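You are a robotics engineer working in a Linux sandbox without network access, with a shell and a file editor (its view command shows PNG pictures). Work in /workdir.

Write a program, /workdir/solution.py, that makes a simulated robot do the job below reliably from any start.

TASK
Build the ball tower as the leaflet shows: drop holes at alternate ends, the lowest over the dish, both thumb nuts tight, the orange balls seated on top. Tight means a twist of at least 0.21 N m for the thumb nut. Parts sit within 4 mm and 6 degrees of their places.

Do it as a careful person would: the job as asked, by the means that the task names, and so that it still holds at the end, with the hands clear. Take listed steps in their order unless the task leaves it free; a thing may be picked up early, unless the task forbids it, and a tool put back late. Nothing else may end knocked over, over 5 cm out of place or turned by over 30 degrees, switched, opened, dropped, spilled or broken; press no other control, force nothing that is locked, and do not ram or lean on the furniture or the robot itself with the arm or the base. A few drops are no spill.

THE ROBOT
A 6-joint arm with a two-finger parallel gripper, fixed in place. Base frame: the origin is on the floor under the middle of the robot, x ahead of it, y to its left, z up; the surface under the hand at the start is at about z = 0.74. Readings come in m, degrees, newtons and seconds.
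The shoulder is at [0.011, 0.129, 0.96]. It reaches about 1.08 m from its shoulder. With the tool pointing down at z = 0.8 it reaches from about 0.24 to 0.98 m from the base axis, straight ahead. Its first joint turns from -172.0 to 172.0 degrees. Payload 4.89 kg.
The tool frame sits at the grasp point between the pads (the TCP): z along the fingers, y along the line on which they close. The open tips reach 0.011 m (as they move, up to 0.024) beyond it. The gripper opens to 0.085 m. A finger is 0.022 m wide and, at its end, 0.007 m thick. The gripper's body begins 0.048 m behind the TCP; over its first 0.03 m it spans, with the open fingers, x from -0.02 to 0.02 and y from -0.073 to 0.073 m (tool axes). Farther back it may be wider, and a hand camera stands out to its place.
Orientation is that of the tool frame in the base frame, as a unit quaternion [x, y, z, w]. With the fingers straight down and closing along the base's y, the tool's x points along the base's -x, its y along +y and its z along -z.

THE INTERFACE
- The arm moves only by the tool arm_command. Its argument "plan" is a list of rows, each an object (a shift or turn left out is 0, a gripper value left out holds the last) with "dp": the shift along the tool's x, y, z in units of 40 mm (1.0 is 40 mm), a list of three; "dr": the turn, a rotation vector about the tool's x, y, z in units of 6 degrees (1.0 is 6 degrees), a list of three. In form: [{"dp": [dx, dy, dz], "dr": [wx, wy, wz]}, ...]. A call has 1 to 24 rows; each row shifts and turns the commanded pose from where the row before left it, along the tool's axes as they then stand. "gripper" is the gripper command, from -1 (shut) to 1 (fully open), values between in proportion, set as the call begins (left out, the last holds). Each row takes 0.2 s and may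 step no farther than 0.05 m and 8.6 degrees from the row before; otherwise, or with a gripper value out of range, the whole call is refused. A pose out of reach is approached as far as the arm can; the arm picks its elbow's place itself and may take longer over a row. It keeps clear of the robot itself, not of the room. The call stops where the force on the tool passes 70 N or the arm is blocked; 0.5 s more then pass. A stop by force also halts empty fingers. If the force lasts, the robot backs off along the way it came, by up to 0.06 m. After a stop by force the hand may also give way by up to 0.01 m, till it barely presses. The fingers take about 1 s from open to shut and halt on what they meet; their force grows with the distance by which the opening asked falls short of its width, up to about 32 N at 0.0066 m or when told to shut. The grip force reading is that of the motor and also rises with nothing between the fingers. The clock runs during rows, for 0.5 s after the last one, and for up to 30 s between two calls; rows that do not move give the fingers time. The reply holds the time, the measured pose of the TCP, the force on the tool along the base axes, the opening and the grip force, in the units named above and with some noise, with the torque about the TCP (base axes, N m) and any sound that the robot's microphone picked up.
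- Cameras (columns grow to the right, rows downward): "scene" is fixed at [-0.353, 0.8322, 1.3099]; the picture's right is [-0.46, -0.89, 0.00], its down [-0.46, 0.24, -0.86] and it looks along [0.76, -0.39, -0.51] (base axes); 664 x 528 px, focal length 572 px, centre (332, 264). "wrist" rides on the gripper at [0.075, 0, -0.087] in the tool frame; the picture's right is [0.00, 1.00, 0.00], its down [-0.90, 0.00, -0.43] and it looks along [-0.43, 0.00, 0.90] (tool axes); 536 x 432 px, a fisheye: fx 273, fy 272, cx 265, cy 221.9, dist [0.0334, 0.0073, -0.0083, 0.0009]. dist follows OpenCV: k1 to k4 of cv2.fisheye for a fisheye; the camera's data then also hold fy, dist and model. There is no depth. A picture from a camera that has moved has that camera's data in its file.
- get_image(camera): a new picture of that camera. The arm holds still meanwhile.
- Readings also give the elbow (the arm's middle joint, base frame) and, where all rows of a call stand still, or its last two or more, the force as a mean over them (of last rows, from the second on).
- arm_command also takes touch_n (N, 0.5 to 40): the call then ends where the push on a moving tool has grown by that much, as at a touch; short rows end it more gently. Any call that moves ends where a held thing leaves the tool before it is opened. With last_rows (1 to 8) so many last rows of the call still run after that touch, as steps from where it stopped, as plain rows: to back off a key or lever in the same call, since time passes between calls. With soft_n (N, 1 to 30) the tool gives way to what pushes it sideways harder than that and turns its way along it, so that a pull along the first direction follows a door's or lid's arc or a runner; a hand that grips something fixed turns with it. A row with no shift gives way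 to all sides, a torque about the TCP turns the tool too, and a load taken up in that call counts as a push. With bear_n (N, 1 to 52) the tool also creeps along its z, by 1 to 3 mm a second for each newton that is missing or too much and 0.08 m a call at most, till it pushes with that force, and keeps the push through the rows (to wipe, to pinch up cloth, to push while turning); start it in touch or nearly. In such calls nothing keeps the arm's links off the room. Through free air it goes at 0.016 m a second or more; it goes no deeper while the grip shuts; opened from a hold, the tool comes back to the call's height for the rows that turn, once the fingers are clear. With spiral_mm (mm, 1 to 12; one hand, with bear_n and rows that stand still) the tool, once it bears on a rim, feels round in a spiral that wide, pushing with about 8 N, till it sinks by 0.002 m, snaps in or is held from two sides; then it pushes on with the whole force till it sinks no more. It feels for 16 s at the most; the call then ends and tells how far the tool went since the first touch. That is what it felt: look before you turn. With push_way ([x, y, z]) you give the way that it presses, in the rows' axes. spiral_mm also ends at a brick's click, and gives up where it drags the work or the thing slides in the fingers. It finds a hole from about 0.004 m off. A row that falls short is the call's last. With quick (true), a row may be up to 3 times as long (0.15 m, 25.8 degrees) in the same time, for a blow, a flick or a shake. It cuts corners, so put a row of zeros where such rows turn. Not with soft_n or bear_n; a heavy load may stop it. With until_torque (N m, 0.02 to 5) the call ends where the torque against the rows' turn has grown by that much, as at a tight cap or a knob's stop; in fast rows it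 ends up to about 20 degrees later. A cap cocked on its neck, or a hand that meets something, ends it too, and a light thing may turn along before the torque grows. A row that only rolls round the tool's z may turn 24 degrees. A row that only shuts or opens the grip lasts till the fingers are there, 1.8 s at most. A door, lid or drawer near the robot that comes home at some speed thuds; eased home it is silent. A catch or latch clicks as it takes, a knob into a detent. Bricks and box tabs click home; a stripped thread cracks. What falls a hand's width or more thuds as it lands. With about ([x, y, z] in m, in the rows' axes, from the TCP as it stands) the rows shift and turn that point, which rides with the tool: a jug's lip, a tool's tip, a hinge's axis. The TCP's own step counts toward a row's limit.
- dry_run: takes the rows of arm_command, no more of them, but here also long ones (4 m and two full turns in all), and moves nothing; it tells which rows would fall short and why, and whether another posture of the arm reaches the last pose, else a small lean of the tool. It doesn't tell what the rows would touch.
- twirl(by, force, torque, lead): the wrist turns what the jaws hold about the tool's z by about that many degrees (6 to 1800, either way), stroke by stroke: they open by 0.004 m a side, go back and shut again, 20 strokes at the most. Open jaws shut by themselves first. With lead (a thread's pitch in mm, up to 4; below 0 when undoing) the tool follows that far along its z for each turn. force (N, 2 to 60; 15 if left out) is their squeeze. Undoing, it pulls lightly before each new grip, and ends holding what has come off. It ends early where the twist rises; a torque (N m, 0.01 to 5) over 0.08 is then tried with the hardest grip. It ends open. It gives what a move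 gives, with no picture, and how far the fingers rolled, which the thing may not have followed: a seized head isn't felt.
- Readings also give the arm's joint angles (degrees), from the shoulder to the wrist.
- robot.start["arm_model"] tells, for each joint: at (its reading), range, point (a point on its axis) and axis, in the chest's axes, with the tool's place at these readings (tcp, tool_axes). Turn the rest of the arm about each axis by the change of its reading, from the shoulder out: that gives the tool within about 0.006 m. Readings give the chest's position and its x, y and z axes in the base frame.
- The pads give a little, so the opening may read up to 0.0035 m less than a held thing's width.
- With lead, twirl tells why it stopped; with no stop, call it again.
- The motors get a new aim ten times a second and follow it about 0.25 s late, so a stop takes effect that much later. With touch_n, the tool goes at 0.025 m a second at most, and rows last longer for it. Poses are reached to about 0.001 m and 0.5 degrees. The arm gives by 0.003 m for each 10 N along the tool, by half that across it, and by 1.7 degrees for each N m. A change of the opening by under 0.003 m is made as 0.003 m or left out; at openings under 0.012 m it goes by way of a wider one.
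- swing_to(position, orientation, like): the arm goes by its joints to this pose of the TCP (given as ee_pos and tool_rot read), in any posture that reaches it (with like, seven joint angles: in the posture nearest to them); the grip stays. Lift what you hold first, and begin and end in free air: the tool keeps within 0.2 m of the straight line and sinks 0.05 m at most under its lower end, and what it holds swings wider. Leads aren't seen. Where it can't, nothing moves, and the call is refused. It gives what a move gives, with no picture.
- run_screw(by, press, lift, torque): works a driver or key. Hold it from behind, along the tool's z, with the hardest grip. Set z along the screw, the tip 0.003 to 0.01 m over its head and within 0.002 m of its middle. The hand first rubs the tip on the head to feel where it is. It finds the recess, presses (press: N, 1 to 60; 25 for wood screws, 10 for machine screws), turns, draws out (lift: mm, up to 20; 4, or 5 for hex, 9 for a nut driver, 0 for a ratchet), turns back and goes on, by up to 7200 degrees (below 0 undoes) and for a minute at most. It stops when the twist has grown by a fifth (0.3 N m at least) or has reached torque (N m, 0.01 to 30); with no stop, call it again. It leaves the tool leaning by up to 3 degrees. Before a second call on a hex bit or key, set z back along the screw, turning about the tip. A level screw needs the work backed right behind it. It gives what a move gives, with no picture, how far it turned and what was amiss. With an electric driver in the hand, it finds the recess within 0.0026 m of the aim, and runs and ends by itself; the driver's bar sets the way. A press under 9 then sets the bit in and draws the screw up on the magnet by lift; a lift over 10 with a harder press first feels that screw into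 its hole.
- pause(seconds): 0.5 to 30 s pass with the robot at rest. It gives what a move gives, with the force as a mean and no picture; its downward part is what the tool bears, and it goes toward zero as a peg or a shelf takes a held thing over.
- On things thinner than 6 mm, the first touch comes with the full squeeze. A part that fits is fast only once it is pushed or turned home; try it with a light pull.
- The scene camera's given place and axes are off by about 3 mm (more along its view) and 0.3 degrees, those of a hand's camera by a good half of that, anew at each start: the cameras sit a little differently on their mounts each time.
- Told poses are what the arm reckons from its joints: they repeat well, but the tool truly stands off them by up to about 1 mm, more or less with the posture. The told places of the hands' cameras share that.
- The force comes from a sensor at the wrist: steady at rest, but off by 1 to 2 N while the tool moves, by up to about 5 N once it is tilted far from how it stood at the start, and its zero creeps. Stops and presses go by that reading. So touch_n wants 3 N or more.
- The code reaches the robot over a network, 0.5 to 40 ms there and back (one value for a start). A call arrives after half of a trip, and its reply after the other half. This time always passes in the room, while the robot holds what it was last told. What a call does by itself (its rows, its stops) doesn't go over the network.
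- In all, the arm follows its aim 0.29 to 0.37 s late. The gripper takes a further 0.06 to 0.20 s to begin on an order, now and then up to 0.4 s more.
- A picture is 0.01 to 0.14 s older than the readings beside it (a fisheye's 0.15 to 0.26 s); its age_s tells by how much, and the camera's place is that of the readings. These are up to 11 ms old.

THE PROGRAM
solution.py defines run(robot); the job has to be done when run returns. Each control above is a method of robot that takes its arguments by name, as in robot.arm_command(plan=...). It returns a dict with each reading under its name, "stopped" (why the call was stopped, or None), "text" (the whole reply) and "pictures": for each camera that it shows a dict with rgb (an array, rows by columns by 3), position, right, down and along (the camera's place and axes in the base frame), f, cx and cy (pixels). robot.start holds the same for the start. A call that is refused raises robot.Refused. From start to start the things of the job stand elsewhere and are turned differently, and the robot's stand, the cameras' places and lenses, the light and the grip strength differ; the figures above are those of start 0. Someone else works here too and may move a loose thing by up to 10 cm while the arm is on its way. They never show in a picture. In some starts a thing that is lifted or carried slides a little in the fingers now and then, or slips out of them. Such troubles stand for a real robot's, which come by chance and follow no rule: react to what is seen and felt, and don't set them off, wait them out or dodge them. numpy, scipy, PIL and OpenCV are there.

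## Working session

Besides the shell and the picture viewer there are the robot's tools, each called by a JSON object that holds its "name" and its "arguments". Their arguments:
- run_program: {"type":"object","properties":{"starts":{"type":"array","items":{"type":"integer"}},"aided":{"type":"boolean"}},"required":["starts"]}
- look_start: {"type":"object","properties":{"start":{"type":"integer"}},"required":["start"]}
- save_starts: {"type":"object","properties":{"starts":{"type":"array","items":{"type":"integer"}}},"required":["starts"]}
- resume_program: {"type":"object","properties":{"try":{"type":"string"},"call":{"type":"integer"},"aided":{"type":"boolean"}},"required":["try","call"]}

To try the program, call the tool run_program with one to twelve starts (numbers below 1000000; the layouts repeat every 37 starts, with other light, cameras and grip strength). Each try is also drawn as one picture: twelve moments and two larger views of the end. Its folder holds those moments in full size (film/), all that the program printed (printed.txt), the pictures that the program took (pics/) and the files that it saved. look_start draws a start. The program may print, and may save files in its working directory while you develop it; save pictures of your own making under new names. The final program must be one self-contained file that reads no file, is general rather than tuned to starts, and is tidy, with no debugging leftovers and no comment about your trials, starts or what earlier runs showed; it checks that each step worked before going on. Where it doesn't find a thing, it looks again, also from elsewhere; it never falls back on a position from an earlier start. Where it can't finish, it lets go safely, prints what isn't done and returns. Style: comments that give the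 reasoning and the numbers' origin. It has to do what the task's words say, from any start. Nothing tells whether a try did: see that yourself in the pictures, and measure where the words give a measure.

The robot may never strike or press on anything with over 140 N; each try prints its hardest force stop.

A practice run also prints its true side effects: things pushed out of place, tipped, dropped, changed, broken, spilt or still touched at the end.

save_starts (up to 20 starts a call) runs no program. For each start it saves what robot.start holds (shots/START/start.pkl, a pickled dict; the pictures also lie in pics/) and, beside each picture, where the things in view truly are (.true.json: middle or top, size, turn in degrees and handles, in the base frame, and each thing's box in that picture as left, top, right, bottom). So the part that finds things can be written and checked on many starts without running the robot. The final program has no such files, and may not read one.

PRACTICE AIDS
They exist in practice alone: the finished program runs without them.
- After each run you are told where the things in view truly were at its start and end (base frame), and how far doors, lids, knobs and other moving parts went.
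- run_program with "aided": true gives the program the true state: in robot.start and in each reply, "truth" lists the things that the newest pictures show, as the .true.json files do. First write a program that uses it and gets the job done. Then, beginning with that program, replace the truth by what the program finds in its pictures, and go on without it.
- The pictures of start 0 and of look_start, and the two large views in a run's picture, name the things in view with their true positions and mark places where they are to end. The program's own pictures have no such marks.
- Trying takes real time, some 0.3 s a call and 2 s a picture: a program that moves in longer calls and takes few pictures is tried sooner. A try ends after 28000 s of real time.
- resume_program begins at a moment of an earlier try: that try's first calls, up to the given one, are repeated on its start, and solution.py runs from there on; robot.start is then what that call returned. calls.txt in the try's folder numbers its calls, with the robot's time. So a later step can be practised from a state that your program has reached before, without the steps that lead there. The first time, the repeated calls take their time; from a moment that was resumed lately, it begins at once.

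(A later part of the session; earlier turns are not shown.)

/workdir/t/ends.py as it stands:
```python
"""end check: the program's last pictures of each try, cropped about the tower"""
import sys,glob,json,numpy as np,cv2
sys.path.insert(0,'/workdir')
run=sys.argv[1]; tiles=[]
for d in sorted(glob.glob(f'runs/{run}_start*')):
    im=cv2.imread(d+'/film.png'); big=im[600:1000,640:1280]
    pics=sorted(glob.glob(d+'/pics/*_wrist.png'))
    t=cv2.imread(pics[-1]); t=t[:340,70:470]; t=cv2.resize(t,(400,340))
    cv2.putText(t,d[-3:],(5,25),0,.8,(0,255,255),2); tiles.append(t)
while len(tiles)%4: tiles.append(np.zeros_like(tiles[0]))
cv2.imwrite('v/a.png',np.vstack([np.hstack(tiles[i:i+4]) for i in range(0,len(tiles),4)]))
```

View /workdir/v/a.png

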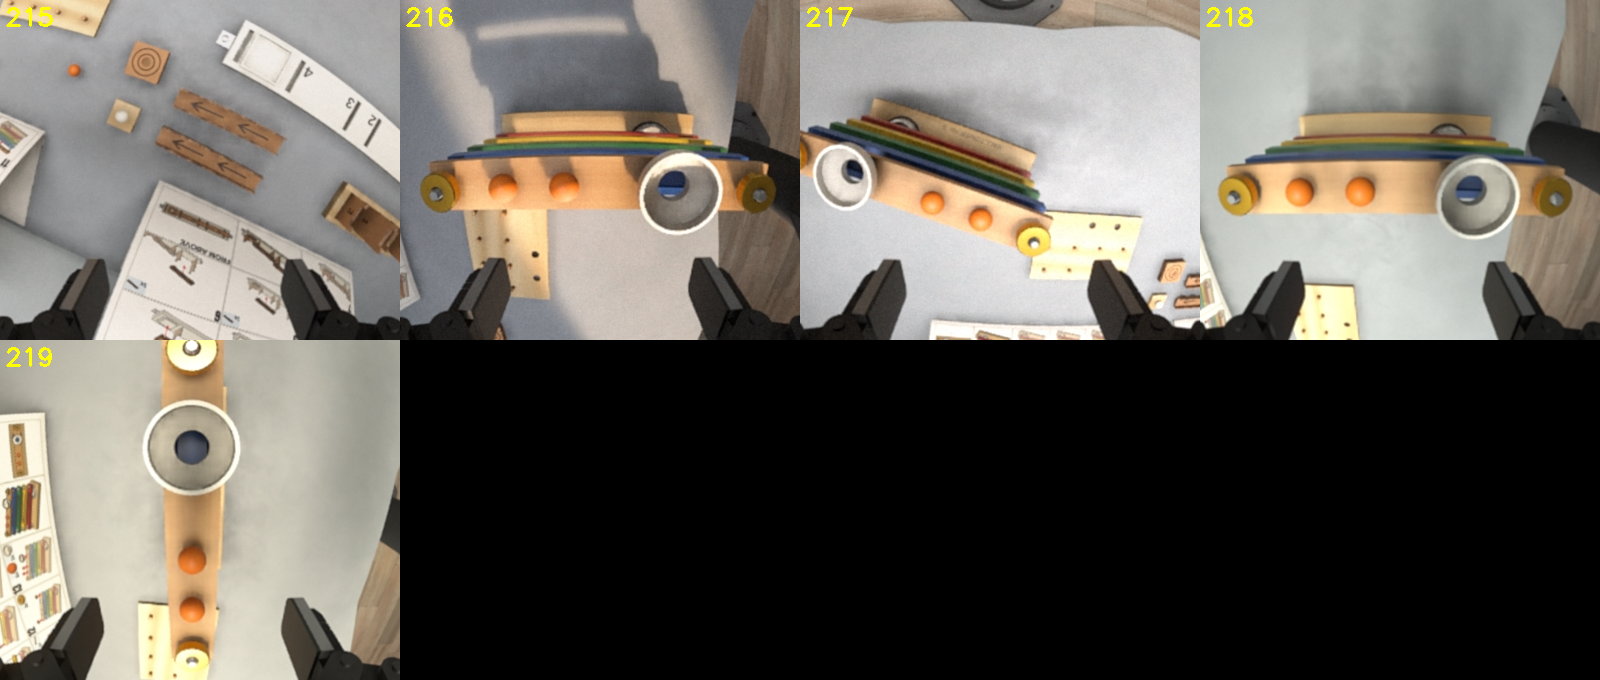

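{"name": "run_program", "arguments": {"starts": [220,221,222,223,224]}}

```text
start 220: the program ran to its end; ended at 1512 s after 582 calls; force stops 0; side effects: none; picture: runs/079_start220/film.png
truly, at the start (base frame, m): tower base middle [0.462, 0.399, 0.851], turned -43.0 degrees; catch dish middle [0.393, 0.679, 0.748], turned -30.0 degrees; metal spacer middle [0.352, 0.371, 0.752], turned -45.0 degrees; metal spacer middle [0.136, 0.658, 0.752], turned -107.0 degrees; red tower ramp middle [0.485, 0.113, 0.747], turned -36.0 degrees; metal spacer middle [0.568, 0.523, 0.752], turned -42.0 degrees; metal spacer middle [0.237, 0.499, 0.752], turned -72.0 degrees; yellow tower ramp middle [0.684, 0.349, 0.747], turned -36.0 degrees; metal spacer middle [0.437, 0.539, 0.752], turned -33.0 degrees; metal spacer middle [0.302, 0.761, 0.752], turned -15.0 degrees; green tower ramp middle [0.66, 0.148, 0.747], turned 114.0 degrees; metal spacer middle [0.043, 0.498, 0.752], turned -83.0 degrees; metal spacer middle [0.287, 0.544, 0.76], turned 34.0 degrees; blue tower ramp middle [0.89, 0.398, 0.747], turned -58.0 degrees; top bar middle [0.794, 0.384, 0.754], turned -47.0 degrees; orange ball middle [0.136, 0.725, 0.749], turned -148.0 degrees
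truly, at the end (base frame, m): tower base middle [0.463, 0.399, 0.851], turned -44.0 degrees; catch dish middle [0.512, 0.352, 0.769], turned 1.0 degrees; metal spacer middle [0.386, 0.474, 0.773], turned 10.0 degrees; metal spacer middle [0.54, 0.323, 0.89], turned -52.0 degrees; red tower ramp middle [0.463, 0.398, 0.792], turned -44.0 degrees; metal spacer middle [0.386, 0.475, 0.812], turned -82.0 degrees; yellow tower ramp middle [0.463, 0.4, 0.831], turned 136.0 degrees; metal spacer middle [0.385, 0.474, 0.851], turned -17.0 degrees; metal spacer middle [0.386, 0.475, 0.89], turned -34.0 degrees; green tower ramp middle [0.463, 0.399, 0.87], turned -45.0 degrees; blue tower ramp middle [0.463, 0.399, 0.909], turned 135.0 degrees; top bar middle [0.463, 0.4, 0.93], turned -44.0 degrees; orange ball middle [0.419, 0.443, 0.951], turned 92.0 degrees; orange ball middle [0.447, 0.415, 0.951], turned 31.0 degrees; ball hopper middle [0.499, 0.364, 0.951], turned 173.0 degrees; thumb nut middle [0.386, 0.475, 0.951], turned -128.0 degrees
Trying again, since the spacer is not in the fingers.
The tower is built.

start 221: the program ran to its end; ended at 1540 s after 591 calls; force stops 0; side effects: none; picture: runs/079_start221/film.png
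truly, at the start (base frame, m): tower base middle [0.586, 0.388, 0.851], turned 41.0 degrees; catch dish middle [0.391, 0.751, 0.748], turned 107.0 degrees; metal spacer middle [0.377, 0.348, 0.752], turned 128.0 degrees; metal spacer middle [0.22, 0.654, 0.752], turned -43.0 degrees; red tower ramp middle [0.799, 0.179, 0.747], turned -43.0 degrees; metal spacer middle [0.326, 0.709, 0.752], turned -74.0 degrees; metal spacer middle [0.736, 0.414, 0.752], turned -144.0 degrees; yellow tower ramp middle [0.883, 0.275, 0.747], turned -46.0 degrees; metal spacer middle [0.414, 0.539, 0.76], turned 138.0 degrees; metal spacer middle [0.425, 0.403, 0.752], turned -71.0 degrees; green tower ramp middle [0.672, 0.069, 0.747], turned 57.0 degrees; metal spacer middle [0.518, 0.488, 0.752], turned -86.0 degrees; metal spacer middle [0.272, 0.436, 0.752], turned -142.0 degrees; blue tower ramp middle [0.831, 0.241, 0.747], turned 139.0 degrees; top bar middle [1.022, 0.356, 0.754], turned 57.0 degrees; orange ball middle [0.23, 0.606, 0.749], turned 159.0 degrees
truly, at the end (base frame, m): tower base middle [0.586, 0.388, 0.851], turned 40.0 degrees; catch dish middle [0.637, 0.433, 0.769], turned -77.0 degrees; metal spacer middle [0.503, 0.318, 0.773], turned 145.0 degrees; metal spacer middle [0.668, 0.458, 0.85], turned -108.0 degrees; red tower ramp middle [0.586, 0.388, 0.792], turned 40.0 degrees; metal spacer middle [0.504, 0.318, 0.89], turned 173.0 degrees; metal spacer middle [0.669, 0.459, 0.889], turned 138.0 degrees; yellow tower ramp middle [0.586, 0.389, 0.831], turned -139.0 degrees; metal spacer middle [0.669, 0.458, 0.811], turned 124.0 degrees; metal spacer middle [0.504, 0.318, 0.812], turned -54.0 degrees; green tower ramp middle [0.586, 0.388,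 0.87], turned 41.0 degrees; metal spacer middle [0.504, 0.318, 0.851], turned -93.0 degrees; metal spacer middle [0.668, 0.458, 0.773], turned -180.0 degrees; blue tower ramp middle [0.587, 0.388, 0.909], turned -140.0 degrees; top bar middle [0.586, 0.389, 0.93], turned 40.0 degrees; orange ball middle [0.539, 0.348, 0.951], turned 140.0 degrees
Trying again, since the green is not in the fingers.
The tower is built.

start 222: the program ran to its end; ended at 1539 s after 568 calls; force stops 0; side effects: none; picture: runs/079_start222/film.png
truly, at the start (base frame, m): tower base middle [0.527, 0.424, 0.851], turned -46.0 degrees; catch dish middle [0.351, 0.789, 0.748], turned 38.0 degrees; metal spacer middle [0.359, 0.61, 0.748], turned 124.0 degrees; metal spacer middle [0.269, 0.573, 0.76], turned -137.0 degrees; red tower ramp middle [0.54, 0.079, 0.747], turned -59.0 degrees; metal spacer middle [0.362, 0.368, 0.752], turned -95.0 degrees; metal spacer middle [0.614, 0.477, 0.752], turned -74.0 degrees; yellow tower ramp middle [0.788, 0.355, 0.747], turned -44.0 degrees; metal spacer middle [0.471, 0.599, 0.752], turned 177.0 degrees; metal spacer middle [0.259, 0.52, 0.76], turned 31.0 degrees; green tower ramp middle [0.682, 0.116, 0.747], turned 133.0 degrees; metal spacer middle [0.587, 0.535, 0.752], turned -3.0 degrees; metal spacer middle [0.448, 0.323, 0.752], turned 173.0 degrees; blue tower ramp middle [0.724, 0.226, 0.747], turned 129.0 degrees; top bar middle [0.837, 0.509, 0.754], turned -178.0 degrees; orange ball middle [0.16, 0.778, 0.749], turned 72.0 degrees
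truly, at the end (base frame, m): tower base middle [0.527, 0.424, 0.851], turned -47.0 degrees; catch dish middle [0.574, 0.374, 0.769], turned 68.0 degrees; metal spacer middle [0.601, 0.345, 0.89], turned 81.0 degrees; metal spacer middle [0.6, 0.345, 0.812], turned -176.0 degrees; red tower ramp middle [0.526, 0.424, 0.792], turned -47.0 degrees; metal spacer middle [0.453, 0.503, 0.773], turned -40.0 degrees; metal spacer middle [0.454, 0.502, 0.851], turned -48.0 degrees; yellow tower ramp middle [0.527, 0.423, 0.831], turned 133.0 degrees; metal spacer middle [0.454, 0.503, 0.89], turned 168.0 degrees; metal spacer middle [0.453, 0.502, 0.812], turned 2.0 degrees; green tower ramp middle [0.527, 0.425, 0.87], turned -47.0 degrees; metal spacer middle [0.601, 0.344, 0.851], turned -41.0 degrees; metal spacer middle [0.601, 0.345, 0.773], turned -175.0 degrees; blue tower ramp middle [0.527, 0.423, 0.909], turned 133.0 degrees; top bar middle [0.527, 0.424, 0.93], turned -47.0 degrees; orange ball middle [0.485, 0.469, 0.951], turned -50.0 degrees
Trying again, since the spacer is not in the fingers.
The tower is built.

start 223: the program ran to its end; ended at 1502 s after 570 calls; force stops 0; side effects: none; picture: runs/079_start223/film.png
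truly, at the start (base frame, m): tower base middle [0.695, 0.389, 0.851], turned -148.0 degrees; catch dish middle [0.453, 0.737, 0.748], turned 134.0 degrees; metal spacer middle [0.449, 0.6, 0.76], turned 21.0 degrees; metal spacer middle [0.372, 0.759, 0.752], turned 134.0 degrees; red tower ramp middle [0.817, 0.214, 0.747], turned -49.0 degrees; metal spacer middle [0.346, 0.409, 0.752], turned -63.0 degrees; metal spacer middle [0.601, 0.514, 0.752], turned -35.0 degrees; yellow tower ramp middle [0.924, 0.3, 0.747], turned -44.0 degrees; metal spacer middle [0.529, 0.71, 0.752], turned 100.0 degrees; metal spacer middle [0.314, 0.497, 0.752], turned 18.0 degrees; green tower ramp middle [0.667, 0.054, 0.747], turned 174.0 degrees; metal spacer middle [0.604, 0.459, 0.752], turned -125.0 degrees; metal spacer middle [0.564, 0.417, 0.752], turned -32.0 degrees; blue tower ramp middle [0.868, 0.271, 0.747], turned 131.0 degrees; top bar middle [0.977, 0.467, 0.754], turned -5.0 degrees; orange ball middle [0.2, 0.603, 0.749], turned -144.0 degrees
truly, at the end (base frame, m): tower base middle [0.695, 0.388, 0.851], turned -148.0 degrees; catch dish middle [0.638, 0.351, 0.769], turned 152.0 degrees; metal spacer middle [0.786, 0.446, 0.851], turned 15.0 degrees; metal spacer middle [0.786, 0.446, 0.89], turned 14.0 degrees; red tower ramp middle [0.695, 0.388, 0.792], turned -148.0 degrees; metal spacer middle [0.786, 0.446, 0.773], turned -47.0 degrees; metal spacer middle [0.604, 0.33, 0.851], turned -49.0 degrees; yellow tower ramp middle [0.695, 0.388, 0.831], turned 33.0 degrees; metal spacer middle [0.604, 0.33, 0.89], turned 91.0 degrees; metal spacer middle [0.604, 0.33, 0.773], turned -4.0 degrees; green tower ramp middle [0.695, 0.388, 0.87], turned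 -148.0 degrees; metal spacer middle [0.604, 0.33, 0.812], turned -142.0 degrees; metal spacer middle [0.786, 0.446, 0.812], turned -57.0 degrees; blue tower ramp middle [0.695, 0.388, 0.909], turned 32.0 degrees; top bar middle [0.695, 0.388, 0.93], turned -148.0 degrees; orange ball middle [0.747, 0.421, 0.951], turned -172.0 degrees
The tower is built.

start 224: the program ran to its end; ended at 1490 s after 557 calls; force stops 0; side effects: none; picture: runs/079_start224/film.png
truly, at the start (base frame, m): tower base middle [0.369, 0.372, 0.851], turned -123.0 degrees; catch dish middle [0.307, 0.831, 0.748], turned 79.0 degrees; metal spacer middle [0.224, 0.467, 0.752], turned -144.0 degrees; metal spacer middle [0.521, 0.509, 0.752], turned -179.0 degrees; red tower ramp middle [0.716, 0.264, 0.747], turned -47.0 degrees; metal spacer middle [0.468, 0.645, 0.752], turned -132.0 degrees; metal spacer middle [0.592, 0.44, 0.752], turned 78.0 degrees; yellow tower ramp middle [0.793, 0.445, 0.747], turned 133.0 degrees; metal spacer middle [0.285, 0.616, 0.76], turned 119.0 degrees; metal spacer middle [0.158, 0.699, 0.752], turned -131.0 degrees; green tower ramp middle [0.578, 0.279, 0.747], turned 141.0 degrees; metal spacer middle [0.353, 0.493, 0.752], turned 37.0 degrees; metal spacer middle [0.119, 0.8, 0.752], turned 25.0 degrees; blue tower ramp middle [0.751, 0.368, 0.747], turned 132.0 degrees; top bar middle [0.678, 0.568, 0.754], turned 38.0 degrees; orange ball middle [0.245, 0.523, 0.749], turned -13.0 degrees
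truly, at the end (base frame, m): tower base middle [0.369, 0.372, 0.851], turned -123.0 degrees; catch dish middle [0.332, 0.315, 0.769], turned 77.0 degrees; metal spacer middle [0.429, 0.463, 0.773], turned -131.0 degrees; metal spacer middle [0.31, 0.283, 0.812], turned -156.0 degrees; red tower ramp middle [0.37, 0.373, 0.792], turned -123.0 degrees; metal spacer middle [0.429, 0.462, 0.89], turned -70.0 degrees; metal spacer middle [0.429, 0.462, 0.851], turned 94.0 degrees; yellow tower ramp middle [0.369, 0.372, 0.831], turned 57.0 degrees; metal spacer middle [0.429, 0.463, 0.812], turned 126.0 degrees; metal spacer middle [0.309, 0.282, 0.851], turned -99.0 degrees; green tower ramp middle [0.369, 0.373, 0.87], turned -124.0 degrees; metal spacer middle [0.309, 0.282, 0.773], turned -2.0 degrees; metal spacer middle [0.309, 0.282, 0.89], turned -28.0 degrees; blue tower ramp middle [0.369, 0.372, 0.909], turned 57.0 degrees; top bar middle [0.369, 0.373, 0.931], turned -123.0 degrees; orange ball middle [0.381, 0.391, 0.951], turned -47.0 degrees
Trying again, since the spacer is not in the fingers.
The tower is built.
```

```bash
cd /workdir; cmp solution.py final_079.py && cmp solution.py runs/079_start224/solution.py && echo same; python3 t/ends.py 079 && python3 - <<'E'
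import cv2,glob,numpy as np
T=[]
for d in sorted(glob.glob('runs/076_start21[6-9]')+glob.glob('runs/079_start*')):
    f=sorted(glob.glob(d+'/film/*.png'))[-1]; im=cv2.imread(f); print(d,f,im.shape)
    im=cv2.resize(im,(600,int(600*im.shape[0]/im.shape[1])),interpolation=cv2.INTER_CUBIC); cv2.putText(im,d[-3:],(5,25),0,.8,(0,255,255),2); T.append(im)
cv2.imwrite('v/b.png',np.vstack([np.hstack(T[i:i+3]) for i in range(0,9,3)]))
E
```

```text
same
runs/076_start216 runs/076_start216/film/11_1344s.png (400, 640, 3)
runs/076_start217 runs/076_start217/film/11_1505s.png (400, 640, 3)
runs/076_start218 runs/076_start218/film/11_1427s.png (400, 640, 3)
runs/076_start219 runs/076_start219/film/11_1526s.png (400, 640, 3)
runs/079_start220 runs/079_start220/film/11_1512s.png (400, 640, 3)
runs/079_start221 runs/079_start221/film/11_1540s.png (400, 640, 3)
runs/079_start222 runs/079_start222/film/11_1539s.png (400, 640, 3)
runs/079_start223 runs/079_start223/film/11_1502s.png (400, 640, 3)
runs/079_start224 runs/079_start224/film/11_1490s.png (400, 640, 3)
```

View /workdir/v/a.png

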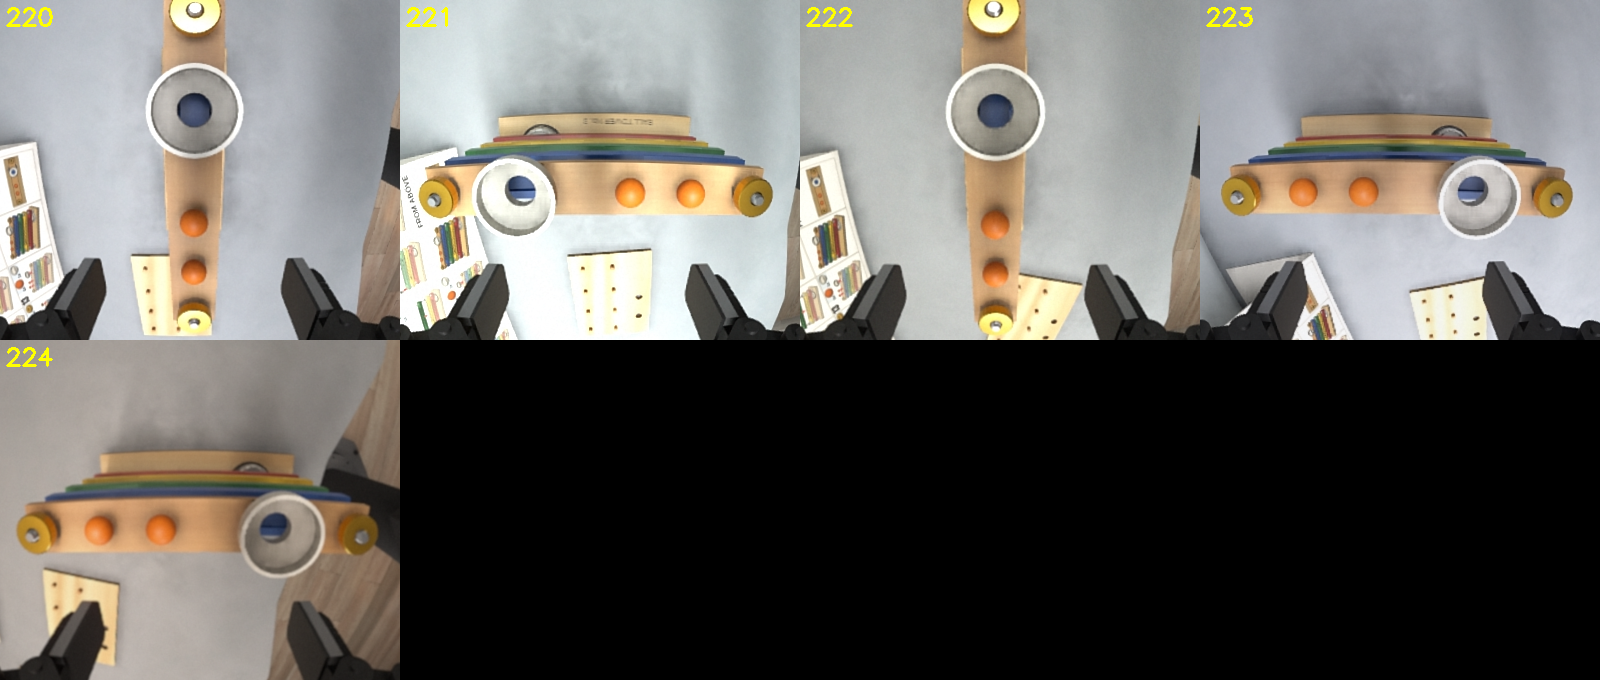

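View /workdir/v/b.png

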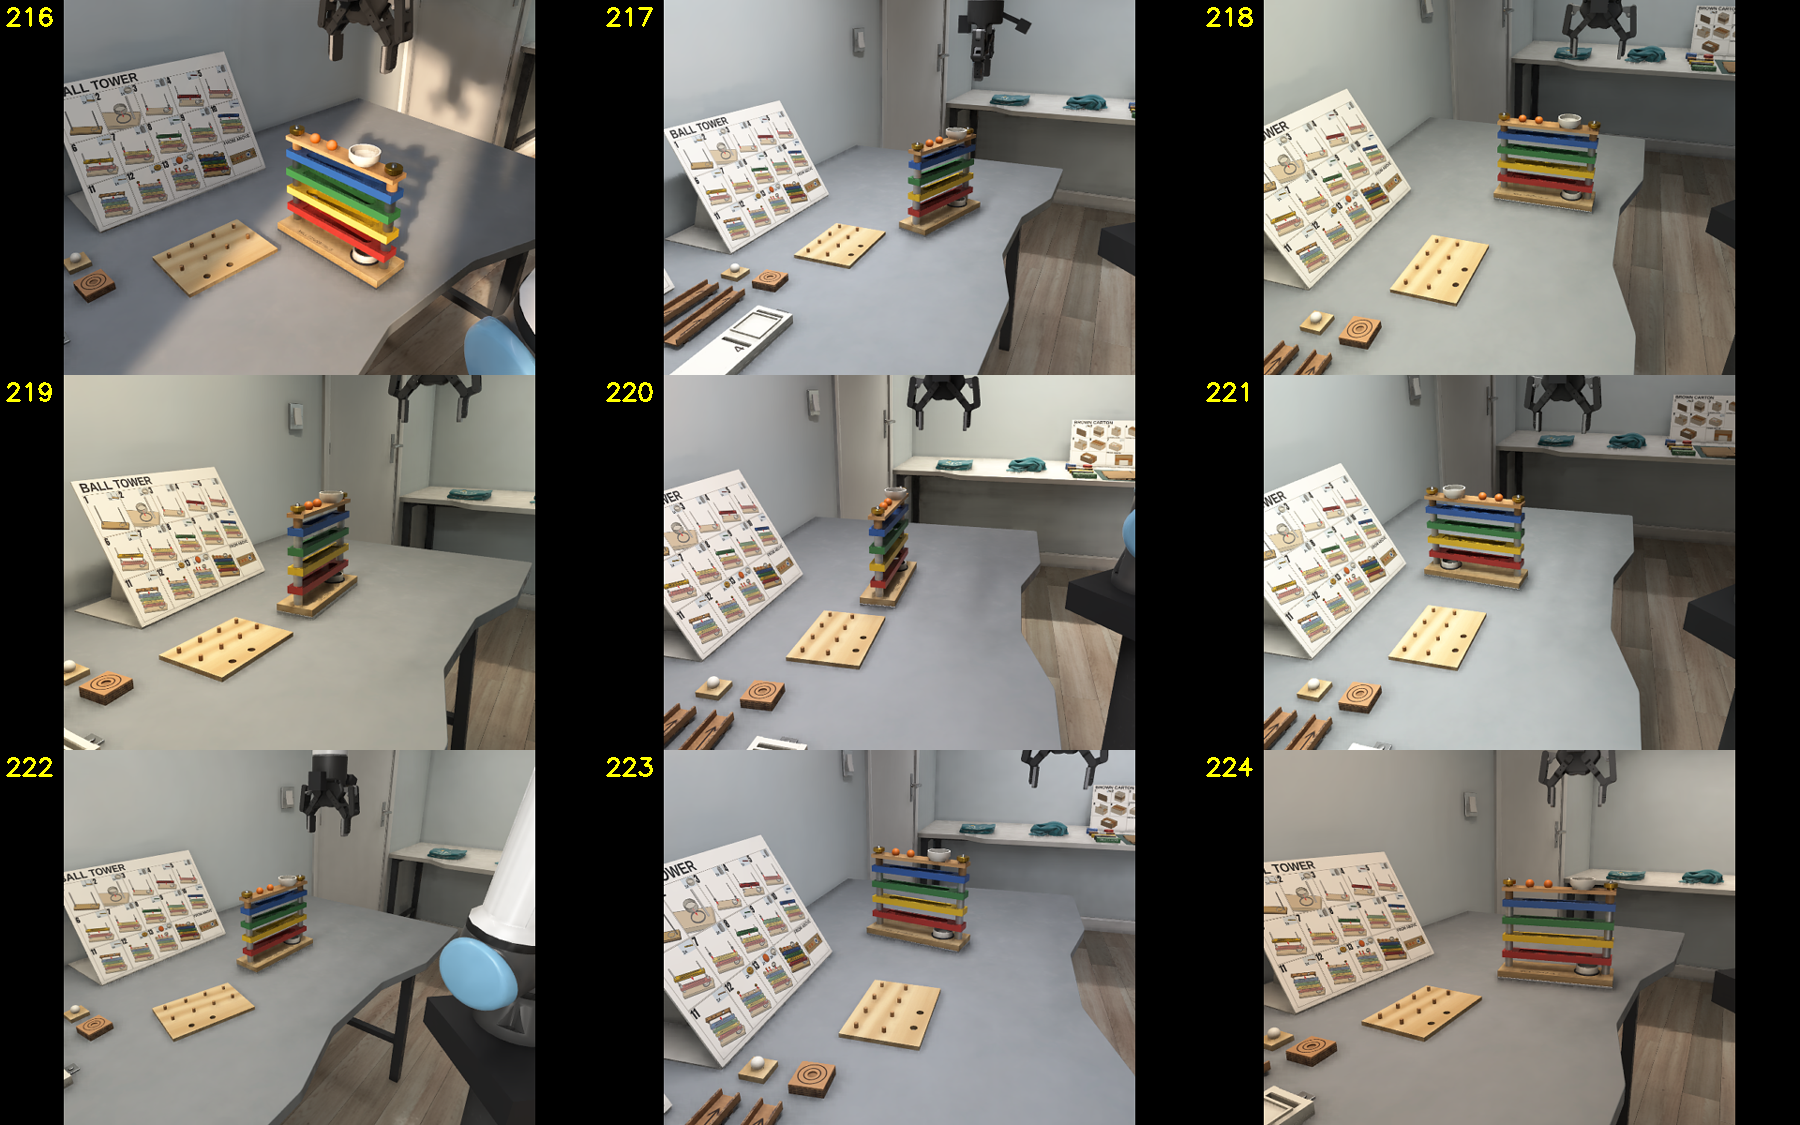

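```bash
cd /workdir && python3 -m py_compile solution.py && grep -nE "open\(|pickle|imwrite|imread|truth|say\(|sleep|^import|^from|print\(" solution.py; echo ---; grep -niE "#.*\b(run [0-9]|start [0-9]|trial|earlier run|debug|todo)" solution.py; awk 'length>120' solution.py | wc -l; cmp solution.py runs/079_start220/solution.py && echo "identical to the tested file"; grep -H "Trying\|Stopped" runs/076_start*/printed.txt runs/079_start*/printed.txt | cut -c1-150
```

```text
15:import contextlib
16:import copy
17:import itertools
19:import cv2
20:import numpy as np
21:from scipy import ndimage
22:from scipy.linalg import block_diag
23:from scipy.spatial.transform import Rotation
2303:                print("Trying again, since %s." % mishap)
2345:    print(outcome)
---
0
identical to the tested file
runs/076_start215/printed.txt:Trying again, since the dish is not where it was.
runs/076_start215/printed.txt:Trying again, since the blue is not in the fingers.
runs/076_start215/printed.txt:Stopped: no blue is to be seen. Not built in: blue, bar, nut, nut, ball, ball, funnel.
runs/076_start219/printed.txt:Trying again, since the blue is not where it was.
runs/079_start220/printed.txt:Trying again, since the spacer is not in the fingers.
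runs/079_start221/printed.txt:Trying again, since the green is not in the fingers.
runs/079_start222/printed.txt:Trying again, since the spacer is not in the fingers.
runs/079_start224/printed.txt:Trying again, since the spacer is not in the fingers.
```

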